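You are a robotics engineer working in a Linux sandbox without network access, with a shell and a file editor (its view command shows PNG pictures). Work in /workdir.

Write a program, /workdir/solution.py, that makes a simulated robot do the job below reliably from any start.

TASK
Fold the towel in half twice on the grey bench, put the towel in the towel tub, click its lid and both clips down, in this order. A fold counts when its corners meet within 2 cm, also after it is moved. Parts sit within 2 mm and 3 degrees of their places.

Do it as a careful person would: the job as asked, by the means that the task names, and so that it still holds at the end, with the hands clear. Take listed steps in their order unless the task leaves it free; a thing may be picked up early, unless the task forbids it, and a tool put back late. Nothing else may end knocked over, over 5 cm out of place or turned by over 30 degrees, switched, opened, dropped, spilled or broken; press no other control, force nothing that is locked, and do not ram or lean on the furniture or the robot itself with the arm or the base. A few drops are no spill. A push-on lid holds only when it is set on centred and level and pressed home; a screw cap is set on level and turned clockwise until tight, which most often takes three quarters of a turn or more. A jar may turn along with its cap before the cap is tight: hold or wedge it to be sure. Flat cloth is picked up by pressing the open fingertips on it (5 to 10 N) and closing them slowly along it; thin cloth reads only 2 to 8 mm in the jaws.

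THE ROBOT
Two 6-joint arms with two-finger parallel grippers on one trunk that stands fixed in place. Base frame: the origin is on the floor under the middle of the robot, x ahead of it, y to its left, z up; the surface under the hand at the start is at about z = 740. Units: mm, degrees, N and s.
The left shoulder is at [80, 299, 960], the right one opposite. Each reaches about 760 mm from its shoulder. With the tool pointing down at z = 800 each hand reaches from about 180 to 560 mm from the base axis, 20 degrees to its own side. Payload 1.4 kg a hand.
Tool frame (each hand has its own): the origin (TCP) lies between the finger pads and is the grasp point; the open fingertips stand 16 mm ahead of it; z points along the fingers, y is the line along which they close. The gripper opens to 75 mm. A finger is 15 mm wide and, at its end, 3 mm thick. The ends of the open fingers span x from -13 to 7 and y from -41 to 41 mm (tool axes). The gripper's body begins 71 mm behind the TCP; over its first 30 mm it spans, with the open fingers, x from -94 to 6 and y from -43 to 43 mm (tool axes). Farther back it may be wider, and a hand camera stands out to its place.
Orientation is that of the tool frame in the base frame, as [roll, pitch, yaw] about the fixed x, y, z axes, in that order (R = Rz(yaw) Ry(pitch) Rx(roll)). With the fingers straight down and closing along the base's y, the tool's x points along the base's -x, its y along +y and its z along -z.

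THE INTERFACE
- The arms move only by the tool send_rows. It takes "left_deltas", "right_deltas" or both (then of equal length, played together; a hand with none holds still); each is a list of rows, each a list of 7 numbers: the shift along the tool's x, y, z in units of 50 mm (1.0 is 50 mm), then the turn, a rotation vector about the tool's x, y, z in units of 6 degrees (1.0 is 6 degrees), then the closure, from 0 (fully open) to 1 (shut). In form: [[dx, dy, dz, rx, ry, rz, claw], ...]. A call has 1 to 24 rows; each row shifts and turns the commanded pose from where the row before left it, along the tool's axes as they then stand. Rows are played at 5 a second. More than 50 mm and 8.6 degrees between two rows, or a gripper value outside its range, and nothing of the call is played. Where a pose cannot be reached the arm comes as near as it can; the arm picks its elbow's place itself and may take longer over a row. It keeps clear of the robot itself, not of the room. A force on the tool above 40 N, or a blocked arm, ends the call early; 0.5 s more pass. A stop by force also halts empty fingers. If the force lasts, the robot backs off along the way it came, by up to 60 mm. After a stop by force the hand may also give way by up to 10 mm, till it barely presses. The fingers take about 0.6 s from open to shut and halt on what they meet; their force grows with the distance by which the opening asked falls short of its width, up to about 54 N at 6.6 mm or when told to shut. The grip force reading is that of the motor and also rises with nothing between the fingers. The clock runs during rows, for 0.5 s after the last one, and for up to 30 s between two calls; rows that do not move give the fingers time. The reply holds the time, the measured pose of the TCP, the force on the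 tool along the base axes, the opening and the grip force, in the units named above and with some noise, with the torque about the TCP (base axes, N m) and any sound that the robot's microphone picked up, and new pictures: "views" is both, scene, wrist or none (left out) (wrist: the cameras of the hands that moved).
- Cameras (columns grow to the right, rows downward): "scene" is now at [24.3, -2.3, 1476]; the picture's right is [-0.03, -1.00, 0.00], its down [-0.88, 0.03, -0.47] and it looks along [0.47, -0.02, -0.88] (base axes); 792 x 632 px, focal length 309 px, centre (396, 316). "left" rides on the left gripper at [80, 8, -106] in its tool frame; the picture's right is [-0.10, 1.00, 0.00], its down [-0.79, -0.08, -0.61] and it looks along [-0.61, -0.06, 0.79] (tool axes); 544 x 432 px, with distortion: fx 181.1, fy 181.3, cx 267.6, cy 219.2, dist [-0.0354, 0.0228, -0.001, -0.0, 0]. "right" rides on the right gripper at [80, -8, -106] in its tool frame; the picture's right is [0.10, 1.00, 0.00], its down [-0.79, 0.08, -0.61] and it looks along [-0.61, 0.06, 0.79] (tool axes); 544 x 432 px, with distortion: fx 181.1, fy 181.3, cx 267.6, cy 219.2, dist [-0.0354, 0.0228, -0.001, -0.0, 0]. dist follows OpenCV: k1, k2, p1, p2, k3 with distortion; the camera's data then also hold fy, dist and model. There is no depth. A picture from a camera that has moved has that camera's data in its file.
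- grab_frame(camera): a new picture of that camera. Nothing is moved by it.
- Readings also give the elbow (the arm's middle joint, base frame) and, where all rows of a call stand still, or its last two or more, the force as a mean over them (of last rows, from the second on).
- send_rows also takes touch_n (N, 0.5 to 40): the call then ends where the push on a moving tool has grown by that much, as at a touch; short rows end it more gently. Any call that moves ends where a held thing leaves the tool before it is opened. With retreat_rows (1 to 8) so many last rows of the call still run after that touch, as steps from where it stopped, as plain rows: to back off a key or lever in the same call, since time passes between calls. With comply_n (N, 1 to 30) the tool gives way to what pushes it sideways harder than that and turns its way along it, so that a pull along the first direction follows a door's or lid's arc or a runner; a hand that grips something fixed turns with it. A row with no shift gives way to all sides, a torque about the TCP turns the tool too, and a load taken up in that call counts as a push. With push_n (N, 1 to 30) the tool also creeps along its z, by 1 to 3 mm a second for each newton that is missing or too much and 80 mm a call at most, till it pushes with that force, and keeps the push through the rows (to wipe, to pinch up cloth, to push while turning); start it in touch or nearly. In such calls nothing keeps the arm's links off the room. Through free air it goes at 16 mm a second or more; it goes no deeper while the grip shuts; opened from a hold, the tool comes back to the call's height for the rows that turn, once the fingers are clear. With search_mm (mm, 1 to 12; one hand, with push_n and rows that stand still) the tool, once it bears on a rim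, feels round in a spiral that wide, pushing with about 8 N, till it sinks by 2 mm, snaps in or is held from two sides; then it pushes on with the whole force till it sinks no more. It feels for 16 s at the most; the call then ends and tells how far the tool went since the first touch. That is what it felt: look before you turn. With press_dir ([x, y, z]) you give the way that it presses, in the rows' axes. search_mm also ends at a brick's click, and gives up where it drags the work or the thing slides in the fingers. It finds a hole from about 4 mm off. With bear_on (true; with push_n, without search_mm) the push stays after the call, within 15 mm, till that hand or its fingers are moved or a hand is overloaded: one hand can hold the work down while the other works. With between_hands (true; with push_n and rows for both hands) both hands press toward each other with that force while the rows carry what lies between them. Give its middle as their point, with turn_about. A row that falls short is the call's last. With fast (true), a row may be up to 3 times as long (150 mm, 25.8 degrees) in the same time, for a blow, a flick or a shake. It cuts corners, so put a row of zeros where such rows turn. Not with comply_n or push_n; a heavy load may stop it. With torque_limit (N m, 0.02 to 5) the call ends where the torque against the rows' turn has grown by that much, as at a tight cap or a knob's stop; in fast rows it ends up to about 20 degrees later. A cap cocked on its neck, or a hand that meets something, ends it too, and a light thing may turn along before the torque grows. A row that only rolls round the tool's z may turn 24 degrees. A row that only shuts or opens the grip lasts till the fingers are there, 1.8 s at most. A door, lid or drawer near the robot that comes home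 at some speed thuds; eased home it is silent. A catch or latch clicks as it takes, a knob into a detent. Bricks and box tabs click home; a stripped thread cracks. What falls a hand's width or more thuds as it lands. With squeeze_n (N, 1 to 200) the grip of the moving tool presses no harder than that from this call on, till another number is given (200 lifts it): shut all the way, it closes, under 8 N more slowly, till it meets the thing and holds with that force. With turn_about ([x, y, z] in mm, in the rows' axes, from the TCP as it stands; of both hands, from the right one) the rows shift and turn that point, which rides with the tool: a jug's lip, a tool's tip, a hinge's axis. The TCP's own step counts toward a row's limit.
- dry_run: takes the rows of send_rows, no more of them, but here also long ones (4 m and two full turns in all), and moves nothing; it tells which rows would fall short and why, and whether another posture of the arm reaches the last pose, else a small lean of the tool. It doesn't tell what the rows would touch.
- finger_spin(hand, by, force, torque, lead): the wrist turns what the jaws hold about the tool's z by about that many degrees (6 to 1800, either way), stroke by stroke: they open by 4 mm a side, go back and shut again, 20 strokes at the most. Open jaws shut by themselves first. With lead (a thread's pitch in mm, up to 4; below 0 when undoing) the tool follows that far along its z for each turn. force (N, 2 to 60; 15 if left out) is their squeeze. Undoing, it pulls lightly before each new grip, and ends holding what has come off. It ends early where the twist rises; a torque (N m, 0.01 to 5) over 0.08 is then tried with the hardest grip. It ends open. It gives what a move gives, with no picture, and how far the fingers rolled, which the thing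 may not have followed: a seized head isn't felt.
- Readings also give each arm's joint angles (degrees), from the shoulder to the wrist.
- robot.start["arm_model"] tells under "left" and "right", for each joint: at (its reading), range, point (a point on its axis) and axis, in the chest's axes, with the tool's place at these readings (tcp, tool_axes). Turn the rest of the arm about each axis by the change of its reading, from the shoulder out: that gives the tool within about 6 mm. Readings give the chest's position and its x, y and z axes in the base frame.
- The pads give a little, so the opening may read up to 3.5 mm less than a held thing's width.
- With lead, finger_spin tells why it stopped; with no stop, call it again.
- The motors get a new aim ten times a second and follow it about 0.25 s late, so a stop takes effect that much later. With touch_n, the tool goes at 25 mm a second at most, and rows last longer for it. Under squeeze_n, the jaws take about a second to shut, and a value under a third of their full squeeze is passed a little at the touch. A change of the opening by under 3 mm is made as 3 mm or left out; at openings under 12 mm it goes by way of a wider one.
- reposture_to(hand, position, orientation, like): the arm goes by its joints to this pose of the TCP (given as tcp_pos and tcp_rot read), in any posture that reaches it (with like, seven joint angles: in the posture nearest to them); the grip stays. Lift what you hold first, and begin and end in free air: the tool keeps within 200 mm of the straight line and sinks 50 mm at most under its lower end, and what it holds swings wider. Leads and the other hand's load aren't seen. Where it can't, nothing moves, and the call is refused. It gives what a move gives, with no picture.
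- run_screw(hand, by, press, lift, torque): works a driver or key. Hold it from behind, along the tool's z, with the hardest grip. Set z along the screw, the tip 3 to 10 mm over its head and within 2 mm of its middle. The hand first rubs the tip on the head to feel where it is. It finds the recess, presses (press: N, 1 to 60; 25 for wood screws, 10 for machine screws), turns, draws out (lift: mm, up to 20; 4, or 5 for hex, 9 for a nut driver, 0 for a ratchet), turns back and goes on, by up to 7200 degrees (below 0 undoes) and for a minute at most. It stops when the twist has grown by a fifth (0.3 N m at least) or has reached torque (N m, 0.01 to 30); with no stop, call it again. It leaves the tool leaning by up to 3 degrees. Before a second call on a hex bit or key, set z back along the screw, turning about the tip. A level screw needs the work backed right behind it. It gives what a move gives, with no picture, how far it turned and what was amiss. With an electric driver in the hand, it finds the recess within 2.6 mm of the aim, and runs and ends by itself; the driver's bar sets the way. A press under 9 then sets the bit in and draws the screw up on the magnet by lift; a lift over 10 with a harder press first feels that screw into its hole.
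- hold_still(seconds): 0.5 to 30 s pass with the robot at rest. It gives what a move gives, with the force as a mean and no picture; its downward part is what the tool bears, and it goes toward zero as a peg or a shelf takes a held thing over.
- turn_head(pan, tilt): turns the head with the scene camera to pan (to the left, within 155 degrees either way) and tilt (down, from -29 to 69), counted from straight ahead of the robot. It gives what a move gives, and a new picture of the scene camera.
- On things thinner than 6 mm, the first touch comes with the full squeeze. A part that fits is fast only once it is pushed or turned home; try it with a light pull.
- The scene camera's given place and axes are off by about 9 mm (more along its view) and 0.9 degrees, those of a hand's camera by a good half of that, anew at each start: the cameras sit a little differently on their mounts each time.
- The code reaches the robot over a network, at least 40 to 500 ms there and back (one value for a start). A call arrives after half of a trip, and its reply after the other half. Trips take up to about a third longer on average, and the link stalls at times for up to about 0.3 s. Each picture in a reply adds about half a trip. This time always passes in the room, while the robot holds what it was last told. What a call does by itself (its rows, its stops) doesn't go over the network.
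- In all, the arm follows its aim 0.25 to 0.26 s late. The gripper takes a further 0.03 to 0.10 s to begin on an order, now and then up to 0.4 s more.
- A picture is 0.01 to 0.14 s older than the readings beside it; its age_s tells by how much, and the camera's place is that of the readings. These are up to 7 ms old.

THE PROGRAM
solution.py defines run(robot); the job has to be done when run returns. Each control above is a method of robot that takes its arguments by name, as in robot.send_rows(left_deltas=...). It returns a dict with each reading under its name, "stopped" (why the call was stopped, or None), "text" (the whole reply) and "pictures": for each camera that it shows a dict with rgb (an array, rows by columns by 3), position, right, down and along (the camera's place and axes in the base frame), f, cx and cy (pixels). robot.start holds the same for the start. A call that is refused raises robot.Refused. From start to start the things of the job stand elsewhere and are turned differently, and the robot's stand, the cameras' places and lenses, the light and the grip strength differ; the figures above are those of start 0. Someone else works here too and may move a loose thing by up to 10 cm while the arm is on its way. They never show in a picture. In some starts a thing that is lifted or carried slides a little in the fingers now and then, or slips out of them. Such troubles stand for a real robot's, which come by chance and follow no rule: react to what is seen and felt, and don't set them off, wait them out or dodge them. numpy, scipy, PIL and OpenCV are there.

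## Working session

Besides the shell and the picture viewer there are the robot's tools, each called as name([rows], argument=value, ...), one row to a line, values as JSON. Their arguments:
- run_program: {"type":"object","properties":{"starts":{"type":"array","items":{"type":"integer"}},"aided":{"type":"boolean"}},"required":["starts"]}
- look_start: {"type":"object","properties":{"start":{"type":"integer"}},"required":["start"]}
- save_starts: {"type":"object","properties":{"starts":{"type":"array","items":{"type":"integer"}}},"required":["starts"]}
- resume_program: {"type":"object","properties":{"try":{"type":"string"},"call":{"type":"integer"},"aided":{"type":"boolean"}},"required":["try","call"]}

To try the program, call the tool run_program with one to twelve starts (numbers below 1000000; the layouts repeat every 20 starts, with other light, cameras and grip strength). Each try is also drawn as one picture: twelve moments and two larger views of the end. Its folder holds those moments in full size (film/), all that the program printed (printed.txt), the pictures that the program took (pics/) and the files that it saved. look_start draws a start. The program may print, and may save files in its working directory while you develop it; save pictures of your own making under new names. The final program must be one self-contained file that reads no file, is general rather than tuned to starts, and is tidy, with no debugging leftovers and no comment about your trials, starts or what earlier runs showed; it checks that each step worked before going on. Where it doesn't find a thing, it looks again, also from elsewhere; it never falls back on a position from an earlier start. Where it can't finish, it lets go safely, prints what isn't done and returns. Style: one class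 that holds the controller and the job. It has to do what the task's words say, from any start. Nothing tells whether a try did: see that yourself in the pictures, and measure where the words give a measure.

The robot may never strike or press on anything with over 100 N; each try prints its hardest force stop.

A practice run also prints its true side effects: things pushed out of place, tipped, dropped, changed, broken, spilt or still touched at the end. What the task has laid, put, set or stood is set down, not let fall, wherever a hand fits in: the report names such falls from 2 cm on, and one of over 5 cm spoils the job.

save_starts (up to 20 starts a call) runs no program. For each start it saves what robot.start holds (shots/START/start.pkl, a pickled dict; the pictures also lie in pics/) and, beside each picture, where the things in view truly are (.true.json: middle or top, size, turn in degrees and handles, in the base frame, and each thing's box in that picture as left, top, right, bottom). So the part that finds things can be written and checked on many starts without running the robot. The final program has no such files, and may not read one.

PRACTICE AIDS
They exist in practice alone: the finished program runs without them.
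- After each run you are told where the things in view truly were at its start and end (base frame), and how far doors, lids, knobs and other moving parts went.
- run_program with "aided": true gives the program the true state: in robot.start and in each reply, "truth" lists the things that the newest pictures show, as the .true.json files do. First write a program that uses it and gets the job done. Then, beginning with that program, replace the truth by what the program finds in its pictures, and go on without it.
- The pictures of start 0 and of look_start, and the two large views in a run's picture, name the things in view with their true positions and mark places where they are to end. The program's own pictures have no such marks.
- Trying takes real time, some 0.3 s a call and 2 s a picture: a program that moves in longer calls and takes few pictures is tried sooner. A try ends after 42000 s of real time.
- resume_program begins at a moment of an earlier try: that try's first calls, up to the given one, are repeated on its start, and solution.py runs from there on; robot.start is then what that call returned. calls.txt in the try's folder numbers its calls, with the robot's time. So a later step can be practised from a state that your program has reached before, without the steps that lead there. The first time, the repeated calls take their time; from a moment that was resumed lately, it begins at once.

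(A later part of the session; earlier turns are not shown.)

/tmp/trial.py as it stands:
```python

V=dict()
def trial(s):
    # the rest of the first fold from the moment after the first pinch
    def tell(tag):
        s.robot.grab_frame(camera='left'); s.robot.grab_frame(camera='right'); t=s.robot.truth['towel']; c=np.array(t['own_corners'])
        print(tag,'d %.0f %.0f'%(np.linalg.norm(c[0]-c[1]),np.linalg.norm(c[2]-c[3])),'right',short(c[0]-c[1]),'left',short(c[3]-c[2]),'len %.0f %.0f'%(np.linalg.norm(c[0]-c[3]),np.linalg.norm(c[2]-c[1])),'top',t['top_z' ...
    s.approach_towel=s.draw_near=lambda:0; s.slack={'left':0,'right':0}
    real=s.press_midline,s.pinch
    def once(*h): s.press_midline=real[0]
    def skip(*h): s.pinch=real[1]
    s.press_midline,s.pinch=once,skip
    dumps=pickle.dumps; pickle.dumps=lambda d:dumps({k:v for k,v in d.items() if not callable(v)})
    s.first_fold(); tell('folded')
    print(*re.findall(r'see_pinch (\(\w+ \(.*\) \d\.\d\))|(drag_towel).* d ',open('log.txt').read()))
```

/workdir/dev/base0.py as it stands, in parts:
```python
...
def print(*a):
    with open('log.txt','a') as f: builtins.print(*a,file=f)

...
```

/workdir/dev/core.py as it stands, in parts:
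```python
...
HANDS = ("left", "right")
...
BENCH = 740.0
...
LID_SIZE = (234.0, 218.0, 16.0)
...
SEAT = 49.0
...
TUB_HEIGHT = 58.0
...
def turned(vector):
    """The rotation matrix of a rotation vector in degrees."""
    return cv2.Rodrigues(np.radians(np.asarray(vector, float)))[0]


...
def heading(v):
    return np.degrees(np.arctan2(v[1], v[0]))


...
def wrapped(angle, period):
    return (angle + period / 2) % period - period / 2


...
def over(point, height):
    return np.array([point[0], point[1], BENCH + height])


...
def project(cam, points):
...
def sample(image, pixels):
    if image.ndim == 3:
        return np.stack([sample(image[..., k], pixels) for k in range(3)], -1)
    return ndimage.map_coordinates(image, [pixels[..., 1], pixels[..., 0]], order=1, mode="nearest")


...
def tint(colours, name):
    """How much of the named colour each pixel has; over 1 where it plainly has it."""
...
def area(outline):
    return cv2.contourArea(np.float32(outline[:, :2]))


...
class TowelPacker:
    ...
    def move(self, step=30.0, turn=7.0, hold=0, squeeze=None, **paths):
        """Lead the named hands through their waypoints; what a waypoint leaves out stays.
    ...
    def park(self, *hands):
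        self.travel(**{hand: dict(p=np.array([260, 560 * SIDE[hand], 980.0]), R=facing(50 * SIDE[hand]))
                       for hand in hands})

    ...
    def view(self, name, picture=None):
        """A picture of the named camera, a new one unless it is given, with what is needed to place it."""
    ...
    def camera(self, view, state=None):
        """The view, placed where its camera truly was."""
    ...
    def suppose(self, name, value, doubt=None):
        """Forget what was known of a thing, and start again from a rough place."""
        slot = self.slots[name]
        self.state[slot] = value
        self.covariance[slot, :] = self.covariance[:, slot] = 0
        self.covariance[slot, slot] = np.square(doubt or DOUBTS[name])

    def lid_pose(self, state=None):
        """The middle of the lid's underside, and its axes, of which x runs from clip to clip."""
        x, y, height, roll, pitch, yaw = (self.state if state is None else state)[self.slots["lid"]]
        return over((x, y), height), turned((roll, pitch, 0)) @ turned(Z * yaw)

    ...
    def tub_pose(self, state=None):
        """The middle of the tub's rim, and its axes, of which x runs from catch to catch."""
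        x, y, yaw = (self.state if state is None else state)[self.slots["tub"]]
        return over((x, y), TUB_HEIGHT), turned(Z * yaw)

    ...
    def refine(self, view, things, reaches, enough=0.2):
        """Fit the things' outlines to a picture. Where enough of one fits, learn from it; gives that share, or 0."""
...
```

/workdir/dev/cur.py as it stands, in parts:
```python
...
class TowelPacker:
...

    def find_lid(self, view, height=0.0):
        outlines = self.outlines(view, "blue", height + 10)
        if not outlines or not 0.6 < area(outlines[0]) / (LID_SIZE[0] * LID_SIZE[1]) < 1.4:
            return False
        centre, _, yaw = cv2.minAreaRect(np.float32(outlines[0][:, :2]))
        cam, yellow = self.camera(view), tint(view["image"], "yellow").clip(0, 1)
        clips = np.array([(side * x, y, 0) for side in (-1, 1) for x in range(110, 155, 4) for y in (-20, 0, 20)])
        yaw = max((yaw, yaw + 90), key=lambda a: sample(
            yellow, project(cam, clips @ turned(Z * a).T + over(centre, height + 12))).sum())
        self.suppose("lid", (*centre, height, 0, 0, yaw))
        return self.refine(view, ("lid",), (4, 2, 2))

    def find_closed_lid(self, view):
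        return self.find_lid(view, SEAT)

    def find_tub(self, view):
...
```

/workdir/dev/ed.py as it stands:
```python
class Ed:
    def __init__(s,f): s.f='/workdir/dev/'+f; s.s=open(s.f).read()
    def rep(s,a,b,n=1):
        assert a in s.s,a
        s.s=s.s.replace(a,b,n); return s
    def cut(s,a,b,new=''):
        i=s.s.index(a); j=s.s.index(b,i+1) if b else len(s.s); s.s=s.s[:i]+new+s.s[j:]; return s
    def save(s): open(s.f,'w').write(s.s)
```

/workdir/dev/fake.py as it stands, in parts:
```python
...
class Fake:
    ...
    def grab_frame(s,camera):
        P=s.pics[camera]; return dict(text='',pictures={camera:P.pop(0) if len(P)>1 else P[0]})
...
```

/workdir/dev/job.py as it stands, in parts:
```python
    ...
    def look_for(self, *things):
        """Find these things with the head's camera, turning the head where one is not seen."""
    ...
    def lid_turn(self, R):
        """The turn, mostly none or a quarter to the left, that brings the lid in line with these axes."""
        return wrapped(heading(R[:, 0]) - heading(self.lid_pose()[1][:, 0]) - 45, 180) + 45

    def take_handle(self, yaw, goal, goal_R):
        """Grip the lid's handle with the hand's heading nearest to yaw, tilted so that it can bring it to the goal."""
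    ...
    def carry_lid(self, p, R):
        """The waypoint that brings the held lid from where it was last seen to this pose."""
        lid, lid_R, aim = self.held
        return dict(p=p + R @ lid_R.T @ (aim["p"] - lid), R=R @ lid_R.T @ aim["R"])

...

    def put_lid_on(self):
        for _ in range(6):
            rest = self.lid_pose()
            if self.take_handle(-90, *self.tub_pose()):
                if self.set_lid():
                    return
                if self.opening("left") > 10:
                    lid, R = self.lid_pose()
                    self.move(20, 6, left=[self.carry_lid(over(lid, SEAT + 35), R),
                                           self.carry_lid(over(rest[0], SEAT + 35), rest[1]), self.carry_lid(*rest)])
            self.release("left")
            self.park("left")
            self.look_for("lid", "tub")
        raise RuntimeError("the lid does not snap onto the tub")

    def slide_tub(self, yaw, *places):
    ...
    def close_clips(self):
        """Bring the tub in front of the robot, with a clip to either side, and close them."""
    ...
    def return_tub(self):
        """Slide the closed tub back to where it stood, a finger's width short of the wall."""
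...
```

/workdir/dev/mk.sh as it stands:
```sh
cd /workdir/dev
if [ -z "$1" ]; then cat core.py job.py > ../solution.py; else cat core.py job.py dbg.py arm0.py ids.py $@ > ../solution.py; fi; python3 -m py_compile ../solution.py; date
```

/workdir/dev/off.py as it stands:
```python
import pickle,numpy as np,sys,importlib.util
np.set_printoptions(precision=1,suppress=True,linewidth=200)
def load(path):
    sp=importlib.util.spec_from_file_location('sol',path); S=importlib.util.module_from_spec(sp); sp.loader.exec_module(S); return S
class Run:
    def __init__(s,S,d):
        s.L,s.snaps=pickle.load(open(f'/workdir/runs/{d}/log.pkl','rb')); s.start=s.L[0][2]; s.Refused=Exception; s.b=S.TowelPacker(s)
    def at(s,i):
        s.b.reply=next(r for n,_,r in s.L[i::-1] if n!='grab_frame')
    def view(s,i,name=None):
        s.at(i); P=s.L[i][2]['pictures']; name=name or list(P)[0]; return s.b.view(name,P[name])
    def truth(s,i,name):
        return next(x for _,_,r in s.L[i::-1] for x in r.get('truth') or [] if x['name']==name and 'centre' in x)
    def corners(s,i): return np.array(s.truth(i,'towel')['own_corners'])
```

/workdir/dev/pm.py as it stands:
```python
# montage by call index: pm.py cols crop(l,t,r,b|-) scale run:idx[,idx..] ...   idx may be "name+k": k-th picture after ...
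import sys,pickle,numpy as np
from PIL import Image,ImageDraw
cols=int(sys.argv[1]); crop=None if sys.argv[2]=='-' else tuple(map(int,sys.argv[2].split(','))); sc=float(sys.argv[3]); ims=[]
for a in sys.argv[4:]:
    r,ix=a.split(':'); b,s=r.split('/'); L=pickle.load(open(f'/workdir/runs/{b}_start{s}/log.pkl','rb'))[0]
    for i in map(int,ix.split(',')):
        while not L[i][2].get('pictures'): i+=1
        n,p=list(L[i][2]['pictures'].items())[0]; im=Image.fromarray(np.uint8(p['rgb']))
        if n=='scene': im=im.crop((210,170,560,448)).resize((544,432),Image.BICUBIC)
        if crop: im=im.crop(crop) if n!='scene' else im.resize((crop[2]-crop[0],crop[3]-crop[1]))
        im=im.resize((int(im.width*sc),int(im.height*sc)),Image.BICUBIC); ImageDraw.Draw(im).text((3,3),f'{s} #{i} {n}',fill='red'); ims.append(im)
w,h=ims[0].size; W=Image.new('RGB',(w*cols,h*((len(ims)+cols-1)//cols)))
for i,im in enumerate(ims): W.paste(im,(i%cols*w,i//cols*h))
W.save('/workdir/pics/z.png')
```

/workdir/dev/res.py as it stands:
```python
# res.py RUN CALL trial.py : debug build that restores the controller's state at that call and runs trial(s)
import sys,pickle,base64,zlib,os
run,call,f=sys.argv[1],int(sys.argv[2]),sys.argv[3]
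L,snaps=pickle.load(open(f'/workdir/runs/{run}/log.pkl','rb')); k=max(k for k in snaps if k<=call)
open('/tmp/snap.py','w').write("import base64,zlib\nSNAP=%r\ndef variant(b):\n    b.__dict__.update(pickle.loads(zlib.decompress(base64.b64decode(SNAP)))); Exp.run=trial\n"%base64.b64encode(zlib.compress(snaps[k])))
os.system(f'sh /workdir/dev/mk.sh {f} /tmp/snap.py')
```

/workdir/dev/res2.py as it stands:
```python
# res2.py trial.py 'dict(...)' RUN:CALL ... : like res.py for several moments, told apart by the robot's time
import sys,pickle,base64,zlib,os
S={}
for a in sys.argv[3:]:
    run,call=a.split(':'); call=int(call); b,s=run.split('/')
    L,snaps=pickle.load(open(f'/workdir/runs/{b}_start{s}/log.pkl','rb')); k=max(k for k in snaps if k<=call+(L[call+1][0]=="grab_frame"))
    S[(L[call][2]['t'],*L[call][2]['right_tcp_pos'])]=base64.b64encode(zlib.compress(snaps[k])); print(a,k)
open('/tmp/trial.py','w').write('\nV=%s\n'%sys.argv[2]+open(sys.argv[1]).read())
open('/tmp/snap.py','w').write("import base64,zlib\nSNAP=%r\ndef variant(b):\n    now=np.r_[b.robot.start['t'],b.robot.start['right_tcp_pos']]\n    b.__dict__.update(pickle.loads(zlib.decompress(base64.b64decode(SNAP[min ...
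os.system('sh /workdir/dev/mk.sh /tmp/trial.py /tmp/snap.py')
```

```bash
cd /workdir/dev; python3 pm.py 3 250,300,650,600 1.5 088/3135:81,83,85,87,89,94; grep -n "" ../runs/088_start73085/log.txt | sed -n '/LOST/,+12p' | cut -c1-170
```

```text
91:#82 t192 r646 set_lid LOST l(384 323 101) e0 o0.0 | lid(380 328 750 -95 0) clips 98 98
92:#83 t195 r648 release  l(383 322 179) e3 o75.0 | 
93:#84 t200 r651 park  l(259 559 240) e1 o75.0 | 
94:    refine (scene (lid) 0.82)(384 329 -0.01 -0.00 0.01 85)
95:    refine (scene (tub) 0.96)(399 -61 -0.22)
96:#86 t207 r658 take_handle  l(384 331 133) e3 o43.9 | 
97:    refine (left (lid) 0.60)(384 329 -0.01 0.00 0.01 85)
98:#88 t210 r661 take_handle  l(384 330 21.9) e2 o15.5 | lid(382 328 750 -95 0) clips 98 98
99:    refine (left (lid) 0.54)(384 329 -0.21 0.24 -0.22 85)
100:#91 t217 r674 set_lid  l(397 -59 93) e4 o15.5 | lid-tub(2.0 4.0 19.0 0.00 1) clips 98 98
101:    refine (left (lid) 0.54)(398 -59 70 0.16 0.77 179)
102:    refine (scene (lid) 0.55)(399 -58 69 0.53 1.1 179)
103:#94 t219 r678 set_lid  l(396 -60 84) e9 o15.5 | lid-tub(1.0 3.0 10.5 0.00 1) clips 98 98
```

View /workdir/pics/z.png

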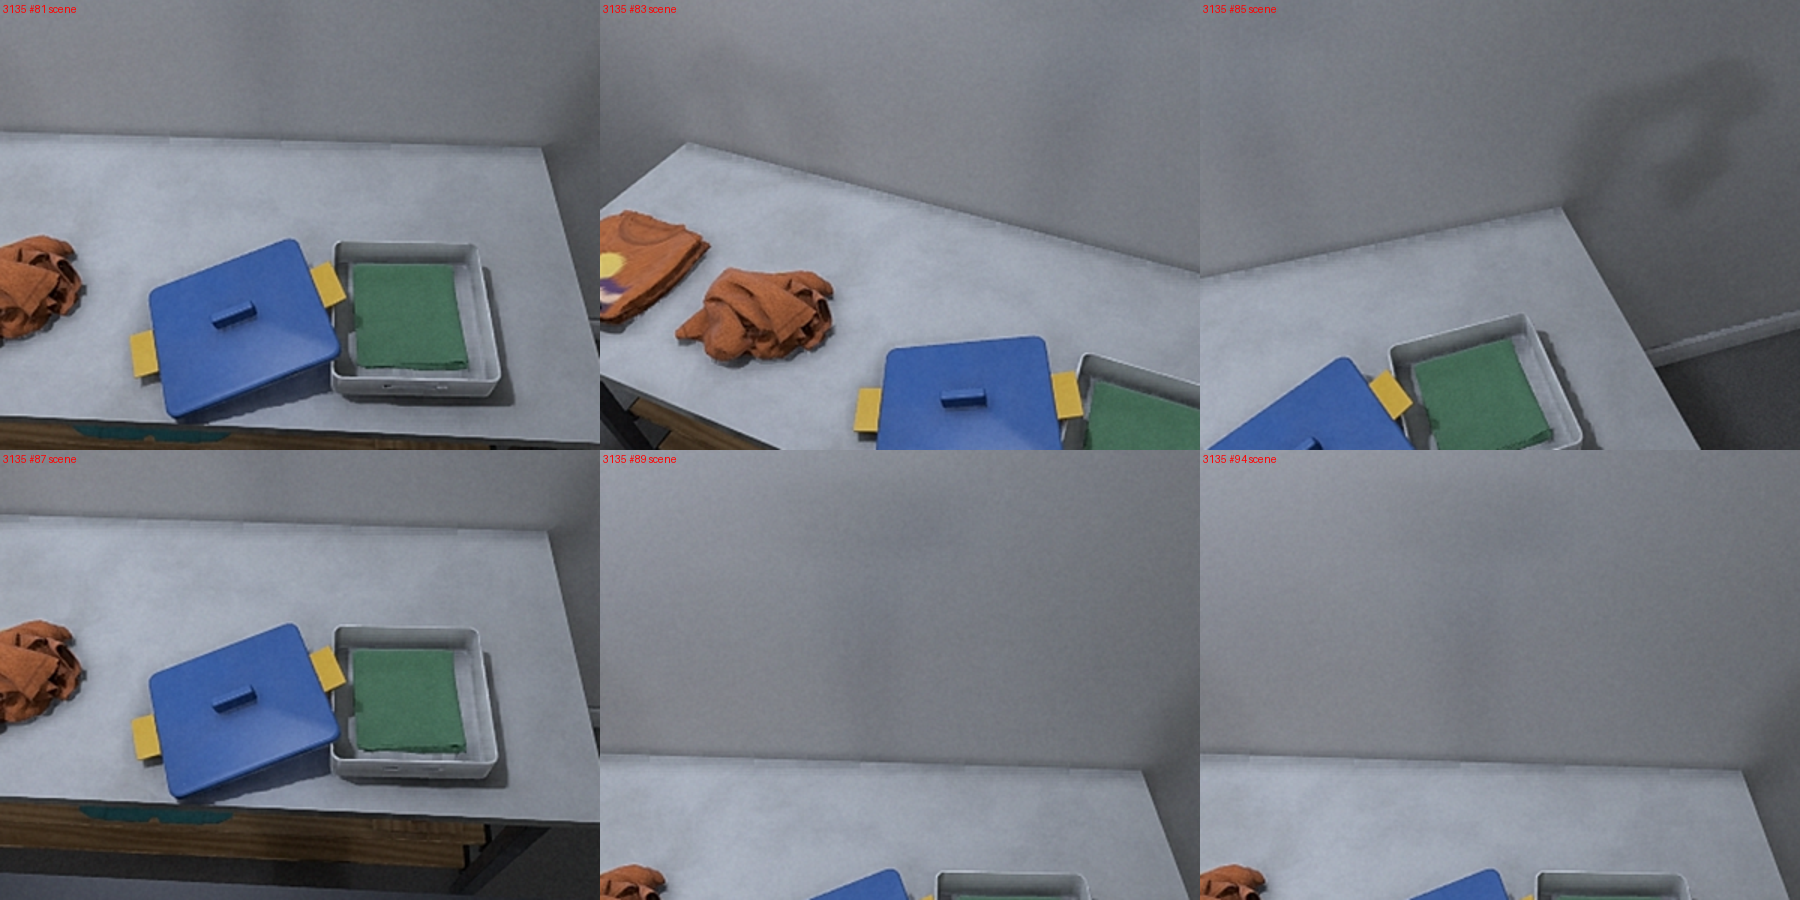

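```bash
cd /workdir/dev; cat > e90.py <<'E'
from ed import Ed
e=Ed('job.py')
e.rep('''    def find_lid(self, view, height=0.0):
        outlines = self.outlines(view, "blue", height + 10)
        if not outlines or not 0.6 < area(outlines[0]) / (LID_SIZE[0] * LID_SIZE[1]) < 1.4:
            return False
        centre, _, yaw = cv2.minAreaRect(np.float32(outlines[0][:, :2]))
        cam, yellow = self.camera(view), tint(view["image"], "yellow").clip(0, 1)
        clips = np.array([(side * x, y, 0) for side in (-1, 1) for x in range(110, 155, 4) for y in (-20, 0, 20)])
        yaw = max((yaw, yaw + 90), key=lambda a: sample(
            yellow, project(cam, clips @ turned(Z * a).T + over(centre, height + 12))).sum())
        self.suppose("lid", (*centre, height, 0, 0, yaw))
        return self.refine(view, ("lid",), (4, 2, 2))

    def find_closed_lid(self, view):
        return self.find_lid(view, SEAT)
''','''    def spot_lid(self, view, height, doubt=None):
        """Take the lid's rough place from its blue outline, and its turn from its yellow clips."""
        outlines = self.outlines(view, "blue", height + 10)
        if not outlines or not 0.6 < area(outlines[0]) / (LID_SIZE[0] * LID_SIZE[1]) < 1.4:
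            return False
        centre, _, yaw = cv2.minAreaRect(np.float32(outlines[0][:, :2]))
        cam, yellow = self.camera(view), tint(view["image"], "yellow").clip(0, 1)
        clips = np.array([(side * x, y, 0) for side in (-1, 1) for x in range(110, 155, 4) for y in (-20, 0, 20)])
        yaw = max((yaw, yaw + 90), key=lambda a: sample(
            yellow, project(cam, clips @ turned(Z * a).T + over(centre, height + 12))).sum())
        self.suppose("lid", (*centre, height, 0, 0, yaw), doubt)
        return True

    def find_lid(self, view, height=0.0):
        return self.spot_lid(view, height) and self.refine(view, ("lid",), (4, 2, 2))

    def find_closed_lid(self, view):
        return self.find_lid(view, SEAT)

    def find_fallen_lid(self, view):
        """Find the lid at any height and lean, as on the tub's rim."""
        return (self.spot_lid(view, TUB_HEIGHT / 2, (40, 40, 30, 15, 15, 15))
                and self.refine(view, ("lid",), (12, 8, 6, 4, 3, 2, 2), 0.35))
''')
e.save()
E
python3 e90.py; cat core.py job.py > cur.py
cat > l1.py <<'E'
from off import *
import glob
S=load('cur.py')
for d in sorted(glob.glob('/workdir/runs/088_*'))+sorted(glob.glob('/workdir/runs/078_*')):
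    d=d.split('/')[-1]; R=Run(S,d); out=[]
    for i,(n,k,r) in enumerate(R.L):
        if n=='grab_frame' and 'scene' in r['pictures'] and (i>60 if '3135' in d else 68<i<80 ):
            kk=max(k for k in R.snaps if k<=i); R.b.__dict__.update(pickle.loads(R.snaps[kk]))
            v=R.view(i); ok=R.b.find_fallen_lid(v); p,Q=R.b.lid_pose()
            a,c=[np.array(R.truth(i,n)['pivot']) for n in('left tub clip','right tub clip')]
            out.append('%d %.2f err %s st %s'%(i,ok,p+Q[:,2]*10-(a+c)/2,R.b.state[R.b.slots['lid']][2:]))
    print(d,*out[:(20 if '3135' in d else 1)],sep='\n   ' if '3135' in d else ' ')
E
python3 l1.py
```

```text
088_start2002 69 0.62 err [ 5.4  6.7 -7.9] st [-7.8  1.9  5.7 95.1]
088_start2003 70 0.83 err [-1.2  7.9  0.3] st [ 0.3 -0.1  0.5 91.1]
088_start3006 73 0.83 err [ 2.2  0.3 -0.7] st [-0.7 -0.   0.6 88.5]
088_start3049
088_start3101 73 0.82 err [-2.1  2.3 -1.3] st [-1.3  0.   0.2 88.9]
088_start3108 70 0.83 err [ 5.7 -0.8 -1.3] st [-1.3  0.1  0.5 83.3]
088_start3114 73 0.81 err [ 3.2  3.1 -1.3] st [-1.3  0.2  0.2 89. ]
088_start3135
   63 0.82 err [14.  -5.2  1.2] st [ 1.2 -0.1  0.6 94.8]
   66 0.82 err [11.4 -6.1  1.1] st [ 1.1  0.1  0.7 95.1]
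   73 0.82 err [11.3 -6.2  1.2] st [ 1.2  0.1  0.8 95.1]
   81 0.56 err [10.7 -6.8 -0.1] st [ 31.1 -12.1   0.3 110.2]
   83 0.59 err [ 9.8 -3.8 -0.1] st [ 31.1 -11.8   0.5 110.3]
   85 0.56 err [ 9.8 -6.9  0.4] st [ 31.6 -12.1   0.  110.2]
   87 0.58 err [11.  -7.9 -0.4] st [ 30.9 -12.2   0.4 110.2]
   89 0.57 err [ 9.5 -3.8  0.7] st [ 31.9 -11.8   0.1 110.3]
   94 0.57 err [ 9.6 -3.8  0.8] st [ 32.1 -11.8   0.2 110.3]
088_start503063 75 0.83 err [-3.8 10.5 -0. ] st [-0.   0.1  1.  91.7]
088_start503077 73 0.83 err [-1.6 -1.  -0. ] st [-0.   0.   0.5 90.8]
088_start73085 70 0.82 err [ 4.1  1.  -0.8] st [-0.8 -0.2  0.2 85. ]
088_start73088
078_start308 75 0.83 err [ 4.   0.2 -0.6] st [-0.6 -0.1  0.1 83.3]
078_start312 70 0.82 err [ 5.1 -2.  -1.3] st [-1.3 -0.1  0.4 86.5]
078_start323 69 0.83 err [-8.6 10.7  0.2] st [ 0.2  0.1  0.6 92.1]
078_start324 73 0.83 err [14.1 -1.4  0.3] st [ 0.3  0.1  0.6 93.2]
078_start330 70 0.82 err [ 5.5 -0.7  0.2] st [ 0.2  0.1  0.9 92.9]
078_start332 71 0.83 err [ 4.2 -2.3 -1.8] st [-1.8 -0.1  0.2 86.9]
078_start333 70 0.82 err [12.3 -1.5  0.3] st [ 0.3  0.1  0.3 87.7]
078_start334 72 0.83 err [ 2.8  4.  -1. ] st [-1.   0.1  0.4 89.3]
078_start335 69 0.81 err [15.6 -5.4  1. ] st [ 1.  -0.3  1.  94.7]
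078_start337 70 0.82 err [ 0.9 -1.9 -0.5] st [-0.5  0.1  0.4 90.8]
078_start338 71 0.83 err [ 3.7  2.5 -1.7] st [-1.7 -0.2  0.5 91.5]
078_start339 74 0.82 err [ 3.8 -0.7 -0.1] st [-0.1  0.2  0.6 88. ]
```

```bash
cd /workdir/dev; cat > e91.py <<'E'
from ed import Ed
e=Ed('job.py')
e.rep('''    def put_lid_on(self):
        for _ in range(6):
            rest = self.lid_pose()
            if self.take_handle(-90, *self.tub_pose()):
''','''    def put_lid_on(self):
        """A lid that slips is taken up where it fell; one that does not snap on is laid back and taken anew."""
        rest = self.lid_pose()
        for _ in range(6):
            if self.take_handle(wrapped(heading(self.lid_pose()[1][:, 0]) + 45, 180) - 45, *self.tub_pose()):
''')
e.rep('''            self.look_for("lid", "tub")
        raise RuntimeError("the lid does not snap onto the tub")
''','''            self.look_for("fallen_lid")
            if self.lid_pose()[0][2] < BENCH + 10:
                self.look_for("lid", "tub")
                rest = self.lid_pose()
        raise RuntimeError("the lid does not snap onto the tub")
''')
e.save()
E
python3 e91.py
cat > t_x1.py <<'E'
def trial(s):
    # practice only: let the lid go part way to the tub, then see whether the job is still finished
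    real=s.set_lid; f=V.get(int(round(s.robot.start['t'])),None)
    def drop():
        s.set_lid=real
        rim,R=s.tub_pose(); seat,(lid,lid_R)=over(rim,SEAT),s.lid_pose()
        s.move(20,6,left=[s.carry_lid(over(lid,SEAT+35),turned(Z*heading(lid_R[:,0]))),s.carry_lid(over(lid+(seat-lid)*f,SEAT+35),turned(Z*(heading(lid_R[:,0])+f*s.lid_turn(R)))),dict(opening=40),{}])
        s.robot.grab_frame(camera='scene'); print('dropped at',f,s.tell())
        s.move(left=dict(p=s.aim['left']['p']+Z*30)); s.reply['left_opening']=0
        return False
    if f: s.set_lid=drop
    dumps=pickle.dumps; pickle.dumps=lambda d:dumps({k:v for k,v in d.items() if not callable(v)})
    try:
        s.put_lid_on(); s.close_clips(); s.return_tub(); s.park(*HANDS); print('done')
    except RuntimeError as e: print('Stopped',e)
E
for d in ../runs/088_*; do echo $d $(grep -B3 -m1 "take_handle" $d/log.txt | grep park | cut -c1-22) $(grep -m1 "refine (scene (tub)" $d/log.txt); done
```

```text
../runs/088_start2002 #75 t169 r637 park r( refine (scene (tub) 0.88)(572 135 93)
../runs/088_start2003 #79 t180 r669 park r( refine (scene (tub) 0.87)(667 152 70)
../runs/088_start3006 #82 t201 r741 park r( refine (scene (tub) 0.92)(619 149 -11.7)
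../runs/088_start3049 #118 t266 r1049 park refine (scene (tub) 0.80)(648 337 80)
../runs/088_start3101 #72 t169 r650 park r( refine (scene (tub) 0.92)(607 249 86)
../runs/088_start3108 #76 t173 r599 park r( refine (scene (tub) 0.87)(608 268 -2.4)
../runs/088_start3114 #72 t176 r627 park r( refine (scene (tub) 0.94)(649 216 9.3)
../runs/088_start3135 #72 t190 r714 park r( refine (scene (tub) 0.86)(699 249 6.8)
../runs/088_start503063 #84 t224 r878 park r( refine (scene (tub) 0.79)(661 150 70)
../runs/088_start503077 #72 t176 r644 park r( refine (scene (tub) 0.88)(616 183 96)
../runs/088_start73085 #76 t181 r633 park r( refine (scene (tub) 0.85)(679 385 -8.4)
../runs/088_start73088 #113 t249 r972 park r refine (scene (tub) 0.89)(604 282 -1.4)
```

```bash
cd /workdir/dev; sed -i "s/f=V.get(int(round(s.robot.start\['t'\])),None)/f=V[min(V,key=lambda k:np.abs(s.homes['tub'][0][:2]-k).sum())]; s.look_for('tub')/" t_x1.py; python3 res2.py t_x1.py '{(699,249):None,(572,135):0.55,(667,152):0.72,(608,268):0.8,(649,216):0.5,(616,183):0.95,(607,249):0.35}' 088/3135:72 088/2002:75 088/2003:79 088/3108:76 088/3114:72 088/503077:72 088/3101:72
```

```text
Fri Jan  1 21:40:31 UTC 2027
088/3135:72 72
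088/2002:75 75
088/2003:79 79
088/3108:76 76
088/3114:72 72
088/503077:72 72
088/3101:72 72
```

resume_program(try="088_start3135", call=72, aided=true)

```text
start 3135: the program ran to its end; ended at 324 s after 57 calls; force stops 0; side effects: none; picture: runs/089_start3135/film.png
truly, at the start (base frame, mm): towel middle [518.0, -155.0, 742.0], its own corners [[375.0, -332.0, 743.0], [656.0, -332.0, 741.0], [667.0, 20.0, 741.0], [372.0, 21.0, 741.0]], 94% lying open; grey bench top [569.0, 300.0, 740.0], turned -90.0 degrees; towel tub top [696.0, 251.0, 744.0], turned 6.0 degrees; towel tub middle [696.0, 251.0, 769.0], turned 6.0 degrees; blue tub lid middle [429.0, 185.0, 758.0], turned -84.0 degrees; right tub clip middle [442.0, 53.0, 754.0], turned to 99.9 degrees (shut 0.0, open 100.0); crumpled t-shirt middle [472.0, 495.0, 770.0], its own corners (two of the hem, then the upper outer ends) [[395.0, 515.0, 742.0], [461.0, 466.0, 744.0], [460.0, 409.0, 741.0], [417.0, 584.0, 741.0]], the middle of its top edge [571.0, 470.0, 749.0], 18% lying open; left tub clip middle [416.0, 316.0, 754.0], turned to 99.9 degrees (shut 0.0, open 100.0); folded orange t-shirt middle [472.0, 785.0, 771.0], turned -89.0 degrees; folded orange t-shirt middle [481.0, 778.0, 750.0], turned -91.0 degrees
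truly, at the end (base frame, mm): grey bench top [569.0, 300.0, 740.0], turned -90.0 degrees; towel tub middle [685.0, 248.0, 769.0], turned 6.0 degrees; blue tub lid middle [685.0, 248.0, 808.0], turned 6.0 degrees; crumpled t-shirt middle [472.0, 495.0, 770.0], its own corners (two of the hem, then the upper outer ends) [[395.0, 515.0, 742.0], [461.0, 466.0, 744.0], [460.0, 409.0, 741.0], [417.0, 584.0, 741.0]], the middle of its top edge [571.0, 470.0, 749.0], 18% lying open; folded orange t-shirt middle [472.0, 785.0, 771.0], turned -89.0 degrees; folded orange t-shirt middle [481.0, 778.0, 750.0], turned -91.0 degrees
truly, parts that move: right tub clip turns from 0 (shut) to 100 (open) degrees: 99.9 at the start, -0 to 99.9 on the way, -0 at the end; left tub clip turns from 0 (shut) to 100 (open) degrees: 99.9 at the start, -0 to 99.9 on the way, -0 at the end; mailer right front ear turns from 90 (shut) to 0 (open) degrees: -0 at the start, -0 to -0 on the way, -0 at the end; mailer front wall turns from 90 (shut) to 0 (open) degrees: 0 at the start, 0 to 0 on the way, 0 at the end
done
```

```bash
cd /workdir/dev; head -40 ../runs/089_start3135/log.txt | cut -c1-190
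```

```text
    refine (scene (tub) 0.90)(460 -95 0.49)
#2 t196 r6 take_handle  l(441 180 132) e2 o44.6 | d 9 4 4 14 x13 c0(379 -23.0 749) c3(379 -20.0 752) top 759 tub(453 -88 769 1.0 0) lid(430 184 750 -84 0) clips 100 100
    refine (left (lid) 0.54)(441 178 -0.00 -0.00 0.01 95)
#4 t200 r9 take_handle  l(441 179 22.5) e2 o15.4 | 
    refine (left (lid) 0.52)(441 178 -0.55 -0.30 -0.18 95)
   >> 6 ['stopped in row 11 (left hand): the held thing left the tool']
#6 t203 r15 set_lid LOST l(447 86 105) e0 o0.0 | d 9 4 4 13 x13 c0(379 -23.0 749) c3(379 -20.0 752) top 759 lid(428 134 782 -66 13) clips 98 99
#7 t206 r17 release  l(447 87 182) e3 o74.9 | 
#8 t211 r20 park  l(260 560 242) e2 o74.9 | 
    refine (scene (lid) 0.54)(438 124 33 -12.3 0.12 113)
#10 t216 r25 take_handle  l(438 129 166) e2 o44.3 | 
    refine (left (lid) 0.42)(438 125 32 -12.5 -0.18 113)
#12 t220 r28 take_handle  l(439 129 55) e3 o15.4 | lid(426 134 782 -66 13) clips 98 99
    refine (left (lid) 0.53)(439 124 32 -12.9 -0.30 113)
#14 t225 r36 set_lid  l(457 -93 91) e5 o15.4 | lid-tub(-2.0 3.0 19.0 0.00 1) clips 98 99
    refine (left (lid) 0.53)(457 -93 68 0.06 0.85 -180)
    refine (scene (lid) 0.50)(457 -93 68 0.21 0.92 -180)
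#17 t227 r41 set_lid  l(460 -94 87) e7 o15.4 | lid-tub(0.00 1.5 14.0 0.00 1) clips 98 99
    refine (left (lid) 0.53)(459 -94 64 0.02 0.18 -179)
    refine (scene (lid) 0.49)(459 -95 63 0.15 0.24 -180)
#20 t230 r45 set_lid  l(461 -94 86) e8 o15.4 | lid-tub(1.0 1.5 14.0 1.0 1) clips 98 99
   >> 21 ['heard: snap']
#21 t232 r49 set_lid  l(459 -96 73) e7 o15.4 | d 9 4 4 13 x13 c0(378 -23.0 749) c3(378 -20.0 752) top 760 tub(452 -88 769 2.0 0) lid-tub(0.00 0.00 0.50 0.00 0) clips 98 99
#22 t234 r53 set_lid  l(457 -95 70) e11 o15.4 | d 8 4 4 13 x12 c0(377 -24.0 749) c3(378 -21.0 752) top 759 lid-tub(0.00 -0.50 0.00 0.00 0) clips 98 99
#23 t236 r56 set_lid  l(460 -96 72) e7 o15.4 | d 8 4 4 13 x12 c0(378 -25.0 749) c3(378 -22.0 752) top 759 tub(453 -89 769 2.0 0) lid-tub(0.00 0.00 1.0 0.00 0) clips 98 99
    refine (left (lid) 0.52)(459 -97 49 -0.40 0.63 -179)
    refine (scene (lid) 0.49)(459 -97 50 -0.37 0.66 -179)
#26 t242 r68 slide_tub  l(481 98 72) e6 o15.4 | d 9 3 4 13 x13 c0(537 178 749) c3(540 177 752) top 759 tub(470 105 769 -90 0) lid-tub(0.50 0.00 0.50 0.00 0) clips 98 99
    refine (left (lid) 0.46)(481 98 49 -0.59 -0.04 89)
#28 t245 r73 release  l(480 96 183) e5 o75.0 | d 9 4 2 12 x12 c0(537 178 750) c3(539 178 752) top 759 lid-tub(-0.50 0.00 0.00 0.00 0) clips 98 99
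    refine (left (lid) 0.54)(478 96 49 -0.00 -0.00 89)
#30 t250 r77 close_clip  l(478 136 181) e2 o59.1 | 
    refine (left (lid) 0.52)(478 97 49 -0.00 0.00 89)
#32 t252 r79 close_clip  l(479 213 131) e2 o59.1 | 
#33 t258 r85 close_clip  l(477 207 45) e8 o59.5 | d 8 4 3 12 x12 c0(536 178 750) c3(539 178 752) top 759 lid-tub(-0.50 0.00 0.50 0.00 0) clips 18 99
#34 t259 r88 close_clip  l(476 204 46) e6 o52.1 | d 9 4 2 13 x12 c0(537 178 750) c3(539 178 752) top 759 lid-tub(-0.50 0.00 0.50 0.00 0) clips 7 99
#35 t261 r91 close_clip  l(477 205 48) e4 o45.2 | lid-tub(-0.50 0.00 0.50 0.00 0) clips 2 99
   >> 36 ['heard: click']
#36 t263 r94 close_clip  l(477 206 49) e4 o40.9 | d 9 4 2 12 x12 c0(537 178 750) c3(539 178 752) top 759 lid-tub(-0.50 0.00 0.50 0.00 0) clips -0 99
#37 t267 r101 close_clip  l(478 213 165) e4 o67.8 | d 8 3 3 12 x12 c0(535 173 750) c3(538 172 752) top 759 tub(469 99 769 -89 0) lid-tub(0.00 0.00 0.00 -1.0 0) clips -0 99
```

resume_program(try="088_start2002", call=75, aided=true)

```text
start 2002: the program ran to its end; ended at 309 s after 64 calls; force stops 0; side effects: none; picture: runs/090_start2002/film.png
truly, at the start (base frame, mm): towel middle [339.0, -205.0, 742.0], its own corners [[197.0, -382.0, 743.0], [477.0, -381.0, 741.0], [488.0, -30.0, 741.0], [193.0, -29.0, 741.0]], 95% lying open; grey bench top [419.0, 250.0, 740.0], turned -90.0 degrees; towel tub top [569.0, 120.0, 744.0], turned 92.0 degrees; towel tub middle [569.0, 120.0, 769.0], turned 92.0 degrees; blue tub lid middle [284.0, 181.0, 758.0], turned -87.0 degrees; crumpled t-shirt middle [322.0, 445.0, 770.0], its own corners (two of the hem, then the upper outer ends) [[245.0, 465.0, 742.0], [311.0, 416.0, 744.0], [310.0, 359.0, 741.0], [267.0, 534.0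, 741.0]], the middle of its top edge [421.0, 420.0, 749.0], 18% lying open; left tub clip middle [278.0, 313.0, 754.0], turned to 99.9 degrees (shut 0.0, open 100.0); right tub clip middle [290.0, 49.0, 754.0], turned to 99.9 degrees (shut 0.0, open 100.0); folded orange t-shirt middle [322.0, 735.0, 771.0], turned -89.0 degrees; folded orange t-shirt middle [331.0, 728.0, 750.0], turned -91.0 degrees
truly, at the end (base frame, mm): grey bench top [419.0, 250.0, 740.0], turned -90.0 degrees; towel tub middle [560.0, 110.0, 769.0], turned 92.0 degrees; blue tub lid middle [560.0, 110.0, 808.0], turned -88.0 degrees; crumpled t-shirt middle [322.0, 445.0, 770.0], its own corners (two of the hem, then the upper outer ends) [[245.0, 465.0, 742.0], [311.0, 416.0, 744.0], [310.0, 359.0, 741.0], [267.0, 534.0, 741.0]], the middle of its top edge [421.0, 420.0, 749.0], 18% lying open; folded orange t-shirt middle [322.0, 735.0, 771.0], turned -89.0 degrees; folded orange t-shirt middle [331.0, 728.0, 750.0], turned -91.0 degrees
truly, parts that move: left tub clip turns from 0 (shut) to 100 (open) degrees: 99.9 at the start, -0 to 99.9 on the way, -0 at the end; right tub clip turns from 0 (shut) to 100 (open) degrees: 99.9 at the start, -0 to 99.9 on the way, -0 at the end
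dropped at 0.55 
done
```

resume_program(try="088_start3108", call=76, aided=true)

```text
start 3108: the program ran to its end; ended at 294 s after 62 calls; force stops 0; side effects: none; picture: runs/091_start3108/film.png
truly, at the start (base frame, mm): towel middle [413.0, -111.0, 742.0], its own corners [[268.0, -286.0, 743.0], [549.0, -289.0, 741.0], [564.0, 62.0, 741.0], [269.0, 67.0, 741.0]], 94% lying open; grey bench top [469.0, 300.0, 740.0], turned -90.0 degrees; towel tub top [602.0, 266.0, 744.0], turned -3.0 degrees; towel tub middle [602.0, 266.0, 769.0], turned -3.0 degrees; blue tub lid middle [335.0, 210.0, 758.0], turned -97.0 degrees; right tub clip middle [319.0, 79.0, 754.0], turned to 99.9 degrees (shut 0.0, open 100.0); crumpled t-shirt middle [372.0, 495.0, 770.0], its own corners (two of the hem, then the upper outer ends) [[295.0, 515.0, 742.0], [361.0, 466.0, 744.0], [360.0, 409.0, 741.0], [317.0, 584.0, 741.0]], the middle of its top edge [471.0, 470.0, 749.0], 18% lying open; left tub clip middle [351.0, 342.0, 754.0], turned to 99.9 degrees (shut 0.0, open 100.0); folded orange t-shirt middle [372.0, 785.0, 771.0], turned -89.0 degrees; folded orange t-shirt middle [381.0, 778.0, 750.0], turned -91.0 degrees
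truly, at the end (base frame, mm): grey bench top [469.0, 300.0, 740.0], turned -90.0 degrees; towel tub middle [592.0, 259.0, 769.0], turned -3.0 degrees; blue tub lid middle [592.0, 259.0, 808.0], turned -3.0 degrees; crumpled t-shirt middle [372.0, 495.0, 770.0], its own corners (two of the hem, then the upper outer ends) [[295.0, 515.0, 742.0], [361.0, 466.0, 744.0], [360.0, 409.0, 741.0], [317.0, 584.0, 741.0]], the middle of its top edge [471.0, 470.0, 749.0], 18% lying open; folded orange t-shirt middle [372.0, 785.0, 771.0], turned -89.0 degrees; folded orange t-shirt middle [381.0, 778.0, 750.0], turned -91.0 degrees; left tub clip middle [472.0, 265.0, 785.0], turned to -0.0 degrees (shut 0.0, open 100.0)
truly, parts that move: right tub clip turns from 0 (shut) to 100 (open) degrees: 99.9 at the start, -0 to 99.9 on the way, -0 at the end; left tub clip turns from 0 (shut) to 100 (open) degrees: 99.9 at the start, -0 to 99.9 on the way, -0 at the end
dropped at 0.8 
done
```

resume_program(try="088_start503077", call=72, aided=true)

```text
start 503077: the program ran to its end; ended at 300 s after 60 calls; force stops 0; side effects: none; picture: runs/092_start503077/film.png
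truly, at the start (base frame, mm): towel middle [428.0, -167.0, 742.0], its own corners [[268.0, -328.0, 743.0], [547.0, -357.0, 741.0], [594.0, -9.0, 741.0], [301.0, 23.0, 741.0]], 94% lying open; grey bench top [469.0, 250.0, 740.0], turned -90.0 degrees; towel tub top [607.0, 186.0, 744.0], turned -84.0 degrees; towel tub middle [607.0, 186.0, 769.0], turned -84.0 degrees; blue tub lid middle [346.0, 156.0, 758.0], turned -89.0 degrees; left tub clip middle [343.0, 288.0, 754.0], turned to 99.9 degrees (shut 0.0, open 100.0); right tub clip middle [349.0, 23.0, 754.0], turned to 99.9 degrees (shut 0.0, open 100.0); crumpled t-shirt middle [372.0, 445.0, 770.0], its own corners (two of the hem, then the upper outer ends) [[295.0, 465.0, 742.0], [361.0, 416.0, 744.0], [360.0, 359.0, 741.0], [317.0, 534.0, 741.0]], the middle of its top edge [471.0, 420.0, 749.0], 18% lying open
truly, at the end (base frame, mm): grey bench top [469.0, 250.0, 740.0], turned -90.0 degrees; towel tub middle [602.0, 185.0, 769.0], turned -84.0 degrees; blue tub lid middle [602.0, 185.0, 808.0], turned -84.0 degrees; crumpled t-shirt middle [372.0, 445.0, 770.0], its own corners (two of the hem, then the upper outer ends) [[295.0, 465.0, 742.0], [361.0, 416.0, 744.0], [360.0, 359.0, 741.0], [317.0, 534.0, 741.0]], the middle of its top edge [471.0, 420.0, 749.0], 18% lying open; folded orange t-shirt middle [372.0, 735.0, 771.0], turned -89.0 degrees; folded orange t-shirt middle [381.0, 728.0, 750.0], turned -91.0 degrees
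truly, parts that move: left tub clip turns from 0 (shut) to 100 (open) degrees: 99.9 at the start, -0 to 99.9 on the way, -0 at the end; right tub clip turns from 0 (shut) to 100 (open) degrees: 99.9 at the start, -0 to 99.9 on the way, -0 at the end
dropped at 0.95 
done
```

```bash
cd /workdir/dev; for d in 090_start2002 091_start3108 092_start503077; do echo == $d; sed -n '5,/slide_tub/p' ../runs/$d/log.txt | grep -v "refine (left" | cut -c1-190|head -22; tail -1 ../runs/$d/log.txt; done; tail -1 ../runs/089*/log.txt
```

```text
== 090_start2002
#6 t183 r16 drop  l(334 25.6 105) e1 o39.6 | d 5 6 4 9 x10 c0(439 -25.0 749) c3(438 -29.0 750) top 759 lid(340 61 784 -80 17) clips 98 99
PRINT dropped at 0.55 
#8 t184 r18 drop  l(333 27.0 131) e4 o39.6 | 
#9 t186 r19 release  l(333 25.8 210) e5 o75.1 | 
#10 t192 r22 park  l(261 559 241) e2 o75.1 | 
    refine (scene (lid) 0.57)(340 63 33 -16.6 -1.9 102)
#12 t197 r27 take_handle  l(341 68 166) e3 o44.0 | 
#14 t200 r30 take_handle  l(340 67 56) e3 o15.5 | d 5 5 5 9 x10 c0(439 -25.0 749) c3(438 -30 750) top 759 lid(341 61 784 -80 17) clips 98 99
#16 t204 r36 set_lid  l(377 -104 92) e2 o15.5 | lid-tub(-1.0 4.0 22.0 0.00 1) clips 98 98
    refine (scene (lid) 0.39)(377 -102 71 0.77 0.65 92)
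#19 t206 r41 set_lid  l(376 -107 83) e6 o15.5 | lid-tub(-2.0 1.0 13.0 0.00 1) clips 98 98
    refine (scene (lid) 0.39)(376 -104 62 0.36 0.33 92)
#22 t208 r44 set_lid  l(377 -106 83) e9 o15.5 | lid-tub(-1.5 1.5 13.5 0.00 1) clips 98 98
#23 t209 r48 set_lid  l(377 -107 71) e6 o15.5 | lid-tub(-1.0 0.00 1.0 0.00 1) clips 98 98
   >> 24 ['heard: snap']
#24 t212 r53 set_lid  l(377 -109 70) e7 o15.5 | d 5 5 5 9 x10 c0(437 -27.0 749) c3(436 -32 750) top 759 tub(374 -113 769 91 0) lid-tub(0.00 0.00 0.50 0.00 0) clips 98 98
#25 t214 r56 set_lid  l(376 -108 67) e10 o15.5 | d 5 5 4 9 x9 c0(437 -27.0 749) c3(436 -31 750) top 759
#26 t216 r60 set_lid  l(376 -110 71) e7 o15.5 | d 4 5 4 9 x9 c0(437 -27.0 749) c3(436 -31 750) top 759
    refine (scene (lid) 0.47)(376 -108 49 -0.32 0.43 92)
#29 t220 r68 slide_tub  l(410 98 69) e8 o15.5 | d 4 5 4 9 x9 c0(476 176 749) c3(475 172 750) top 759 tub(412 91 769 90 0)
END d 5 5 4 8 x9 c0(474 174 749) c3(473 170 750) top 759 tub(560 110 769 92 0) lid-tub(0.00 0.00 0.00 0.00 0) clips -0 -0
== 091_start3108
#6 t187 r16 drop  l(377 -12.8 107) e2 o39.5 | d 5 4 3 7 x8 c0(306 1.0 750) c3(308 4.0 751) top 759 lid(398 94 786 -14.0 16) clips 98 98
PRINT dropped at 0.8 
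#8 t188 r17 drop  l(376 -12.8 131) e5 o39.5 | 
#9 t190 r19 release  l(377 -12.1 213) e3 o74.5 | 
#10 t195 r22 park  l(261 559 241) e2 o74.5 | 
    refine (scene (lid) 0.57)(405 89 32 -15.5 0.74 166)
#12 t199 r25 take_handle  l(405 95 164) e2 o44.6 | 
#14 t202 r28 take_handle  l(405 95 56) e2 o15.5 | lid(398 95 786 -14.0 16) clips 98 98
#16 t205 r34 set_lid  l(384 -65 94) e4 o15.5 | lid-tub(0.00 3.0 22.5 0.00 1) clips 98 98
    refine (scene (lid) 0.56)(385 -65 72 0.12 1.1 -179)
#19 t206 r37 set_lid  l(384 -68 84) e6 o15.5 | lid-tub(1.0 1.5 12.5 0.00 1) clips 98 98
    refine (scene (lid) 0.51)(386 -67 62 0.28 0.02 -179)
#22 t208 r40 set_lid  l(383 -67 85) e7 o15.5 | lid-tub(0.00 1.0 13.5 0.00 1) clips 98 98
#23 t209 r43 set_lid  l(383 -70 73) e4 o15.5 | lid-tub(-1.0 -1.0 1.0 0.00 0) clips 98 98
   >> 24 ['heard: snap']
#24 t212 r48 set_lid  l(385 -72 72) e4 o15.5 | d 5 5 4 7 x8 c0(306 -4.0 750) c3(307 0.00 751) top 759 tub(381 -69 769 1.0 0) lid-tub(0.00 0.50 0.50 0.00 0) clips 98 98
#25 t214 r51 set_lid  l(383 -72 70) e6 o15.5 | 
#26 t216 r54 set_lid  l(385 -72 72) e4 o15.5 | tub(381 -68 769 1.0 0) lid-tub(0.00 -0.50 0.50 0.00 0) clips 98 98
    refine (scene (lid) 0.52)(386 -73 50 -0.51 0.81 -179)
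#29 t220 r62 slide_tub  l(410 103 71) e4 o15.5 | d 5 5 4 7 x8 c0(469 179 750) c3(473 177 751) top 759 tub(403 104 769 -90 0) lid-tub(0.00 0.00 0.50 0.00 0) clips 98 98
END d 4 5 3 7 x7 c0(468 167 749) c3(471 166 751) top 759 tub(592 259 769 -3.0 0) lid-tub(0.00 0.50 0.00 0.00 0) clips -0 -0
== 092_start503077
#6 t191 r16 drop  l(395 -121 108) e4 o40.4 | lid-tub(-8.5 28.0 8.5 -1.0 4) clips 100 99
PRINT dropped at 0.95 
#8 t192 r17 drop  l(395 -121 136) e3 o40.4 | 
#9 t195 r19 release  l(394 -120 212) e4 o75.0 | 
#10 t200 r22 park  l(263 560 240) e3 o75.0 | 
    refine (scene (lid) 0.55)(388 -110 58 -2.7 -2.1 88)
#12 t205 r26 take_handle  l(389 -108 184) e5 o46.5 | 
#14 t209 r30 take_handle  l(389 -110 81) e3 o15.5 | lid-tub(-7.5 28.0 8.5 -1.0 4) clips 100 99
#16 t211 r34 set_lid  l(395 -133 91) e5 o15.5 | lid-tub(0.00 6.0 18.5 0.00 1) clips 100 99
    refine (scene (lid) 0.61)(395 -132 68 0.93 0.69 89)
#19 t213 r39 set_lid  l(396 -136 83) e10 o15.5 | lid-tub(1.0 4.0 11.0 0.00 1) clips 100 99
    refine (scene (lid) 0.62)(396 -135 61 0.32 0.34 89)
#22 t215 r42 set_lid  l(394 -139 86) e10 o15.5 | lid-tub(-0.50 1.0 13.5 0.00 0) clips 100 99
   >> 23 ['heard: snap']
#23 t217 r46 set_lid  l(393 -138 72) e9 o15.5 | d 8 3 3 8 x9 c0(465 -70 749) c3(466 -67 750) top 765 tub(400 -134 769 -89 0) lid-tub(-0.50 0.00 1.0 0.00 0) clips 100 99
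#24 t218 r48 set_lid  l(392 -137 70) e11 o15.5 | d 7 3 4 7 x9 c0(465 -71 748) c3(466 -67 750) top 765 tub(400 -134 769 -90 0) lid-tub(-0.50 0.00 0.50 1.0 0) clips 100 99
#25 t220 r51 set_lid  l(394 -138 72) e9 o15.5 | lid-tub(0.00 0.00 0.50 1.0 0) clips 100 99
    refine (scene (lid) 0.60)(394 -138 50 -0.15 0.39 90)
#28 t226 r61 slide_tub  l(409 96 70) e9 o15.5 | d 7 3 4 7 x9 c0(479 159 748) c3(480 163 750) top 765 tub(412 97 769 -91 0) lid-tub(-0.50 0.00 0.50 0.00 0) clips 100 99
END d 7 3 4 7 x9 c0(477 153 748) c3(478 157 750) top 765 tub(602 185 769 -84 0) lid-tub(0.00 -0.50 0.00 0.00 0) clips -0 -0
END d 8 3 3 12 x12 c0(535 173 750) c3(538 172 752) top 759 tub(685 248 769 6.0 0) lid-tub(0.50 0.00 0.00 0.00 0) clips -0 -0
```

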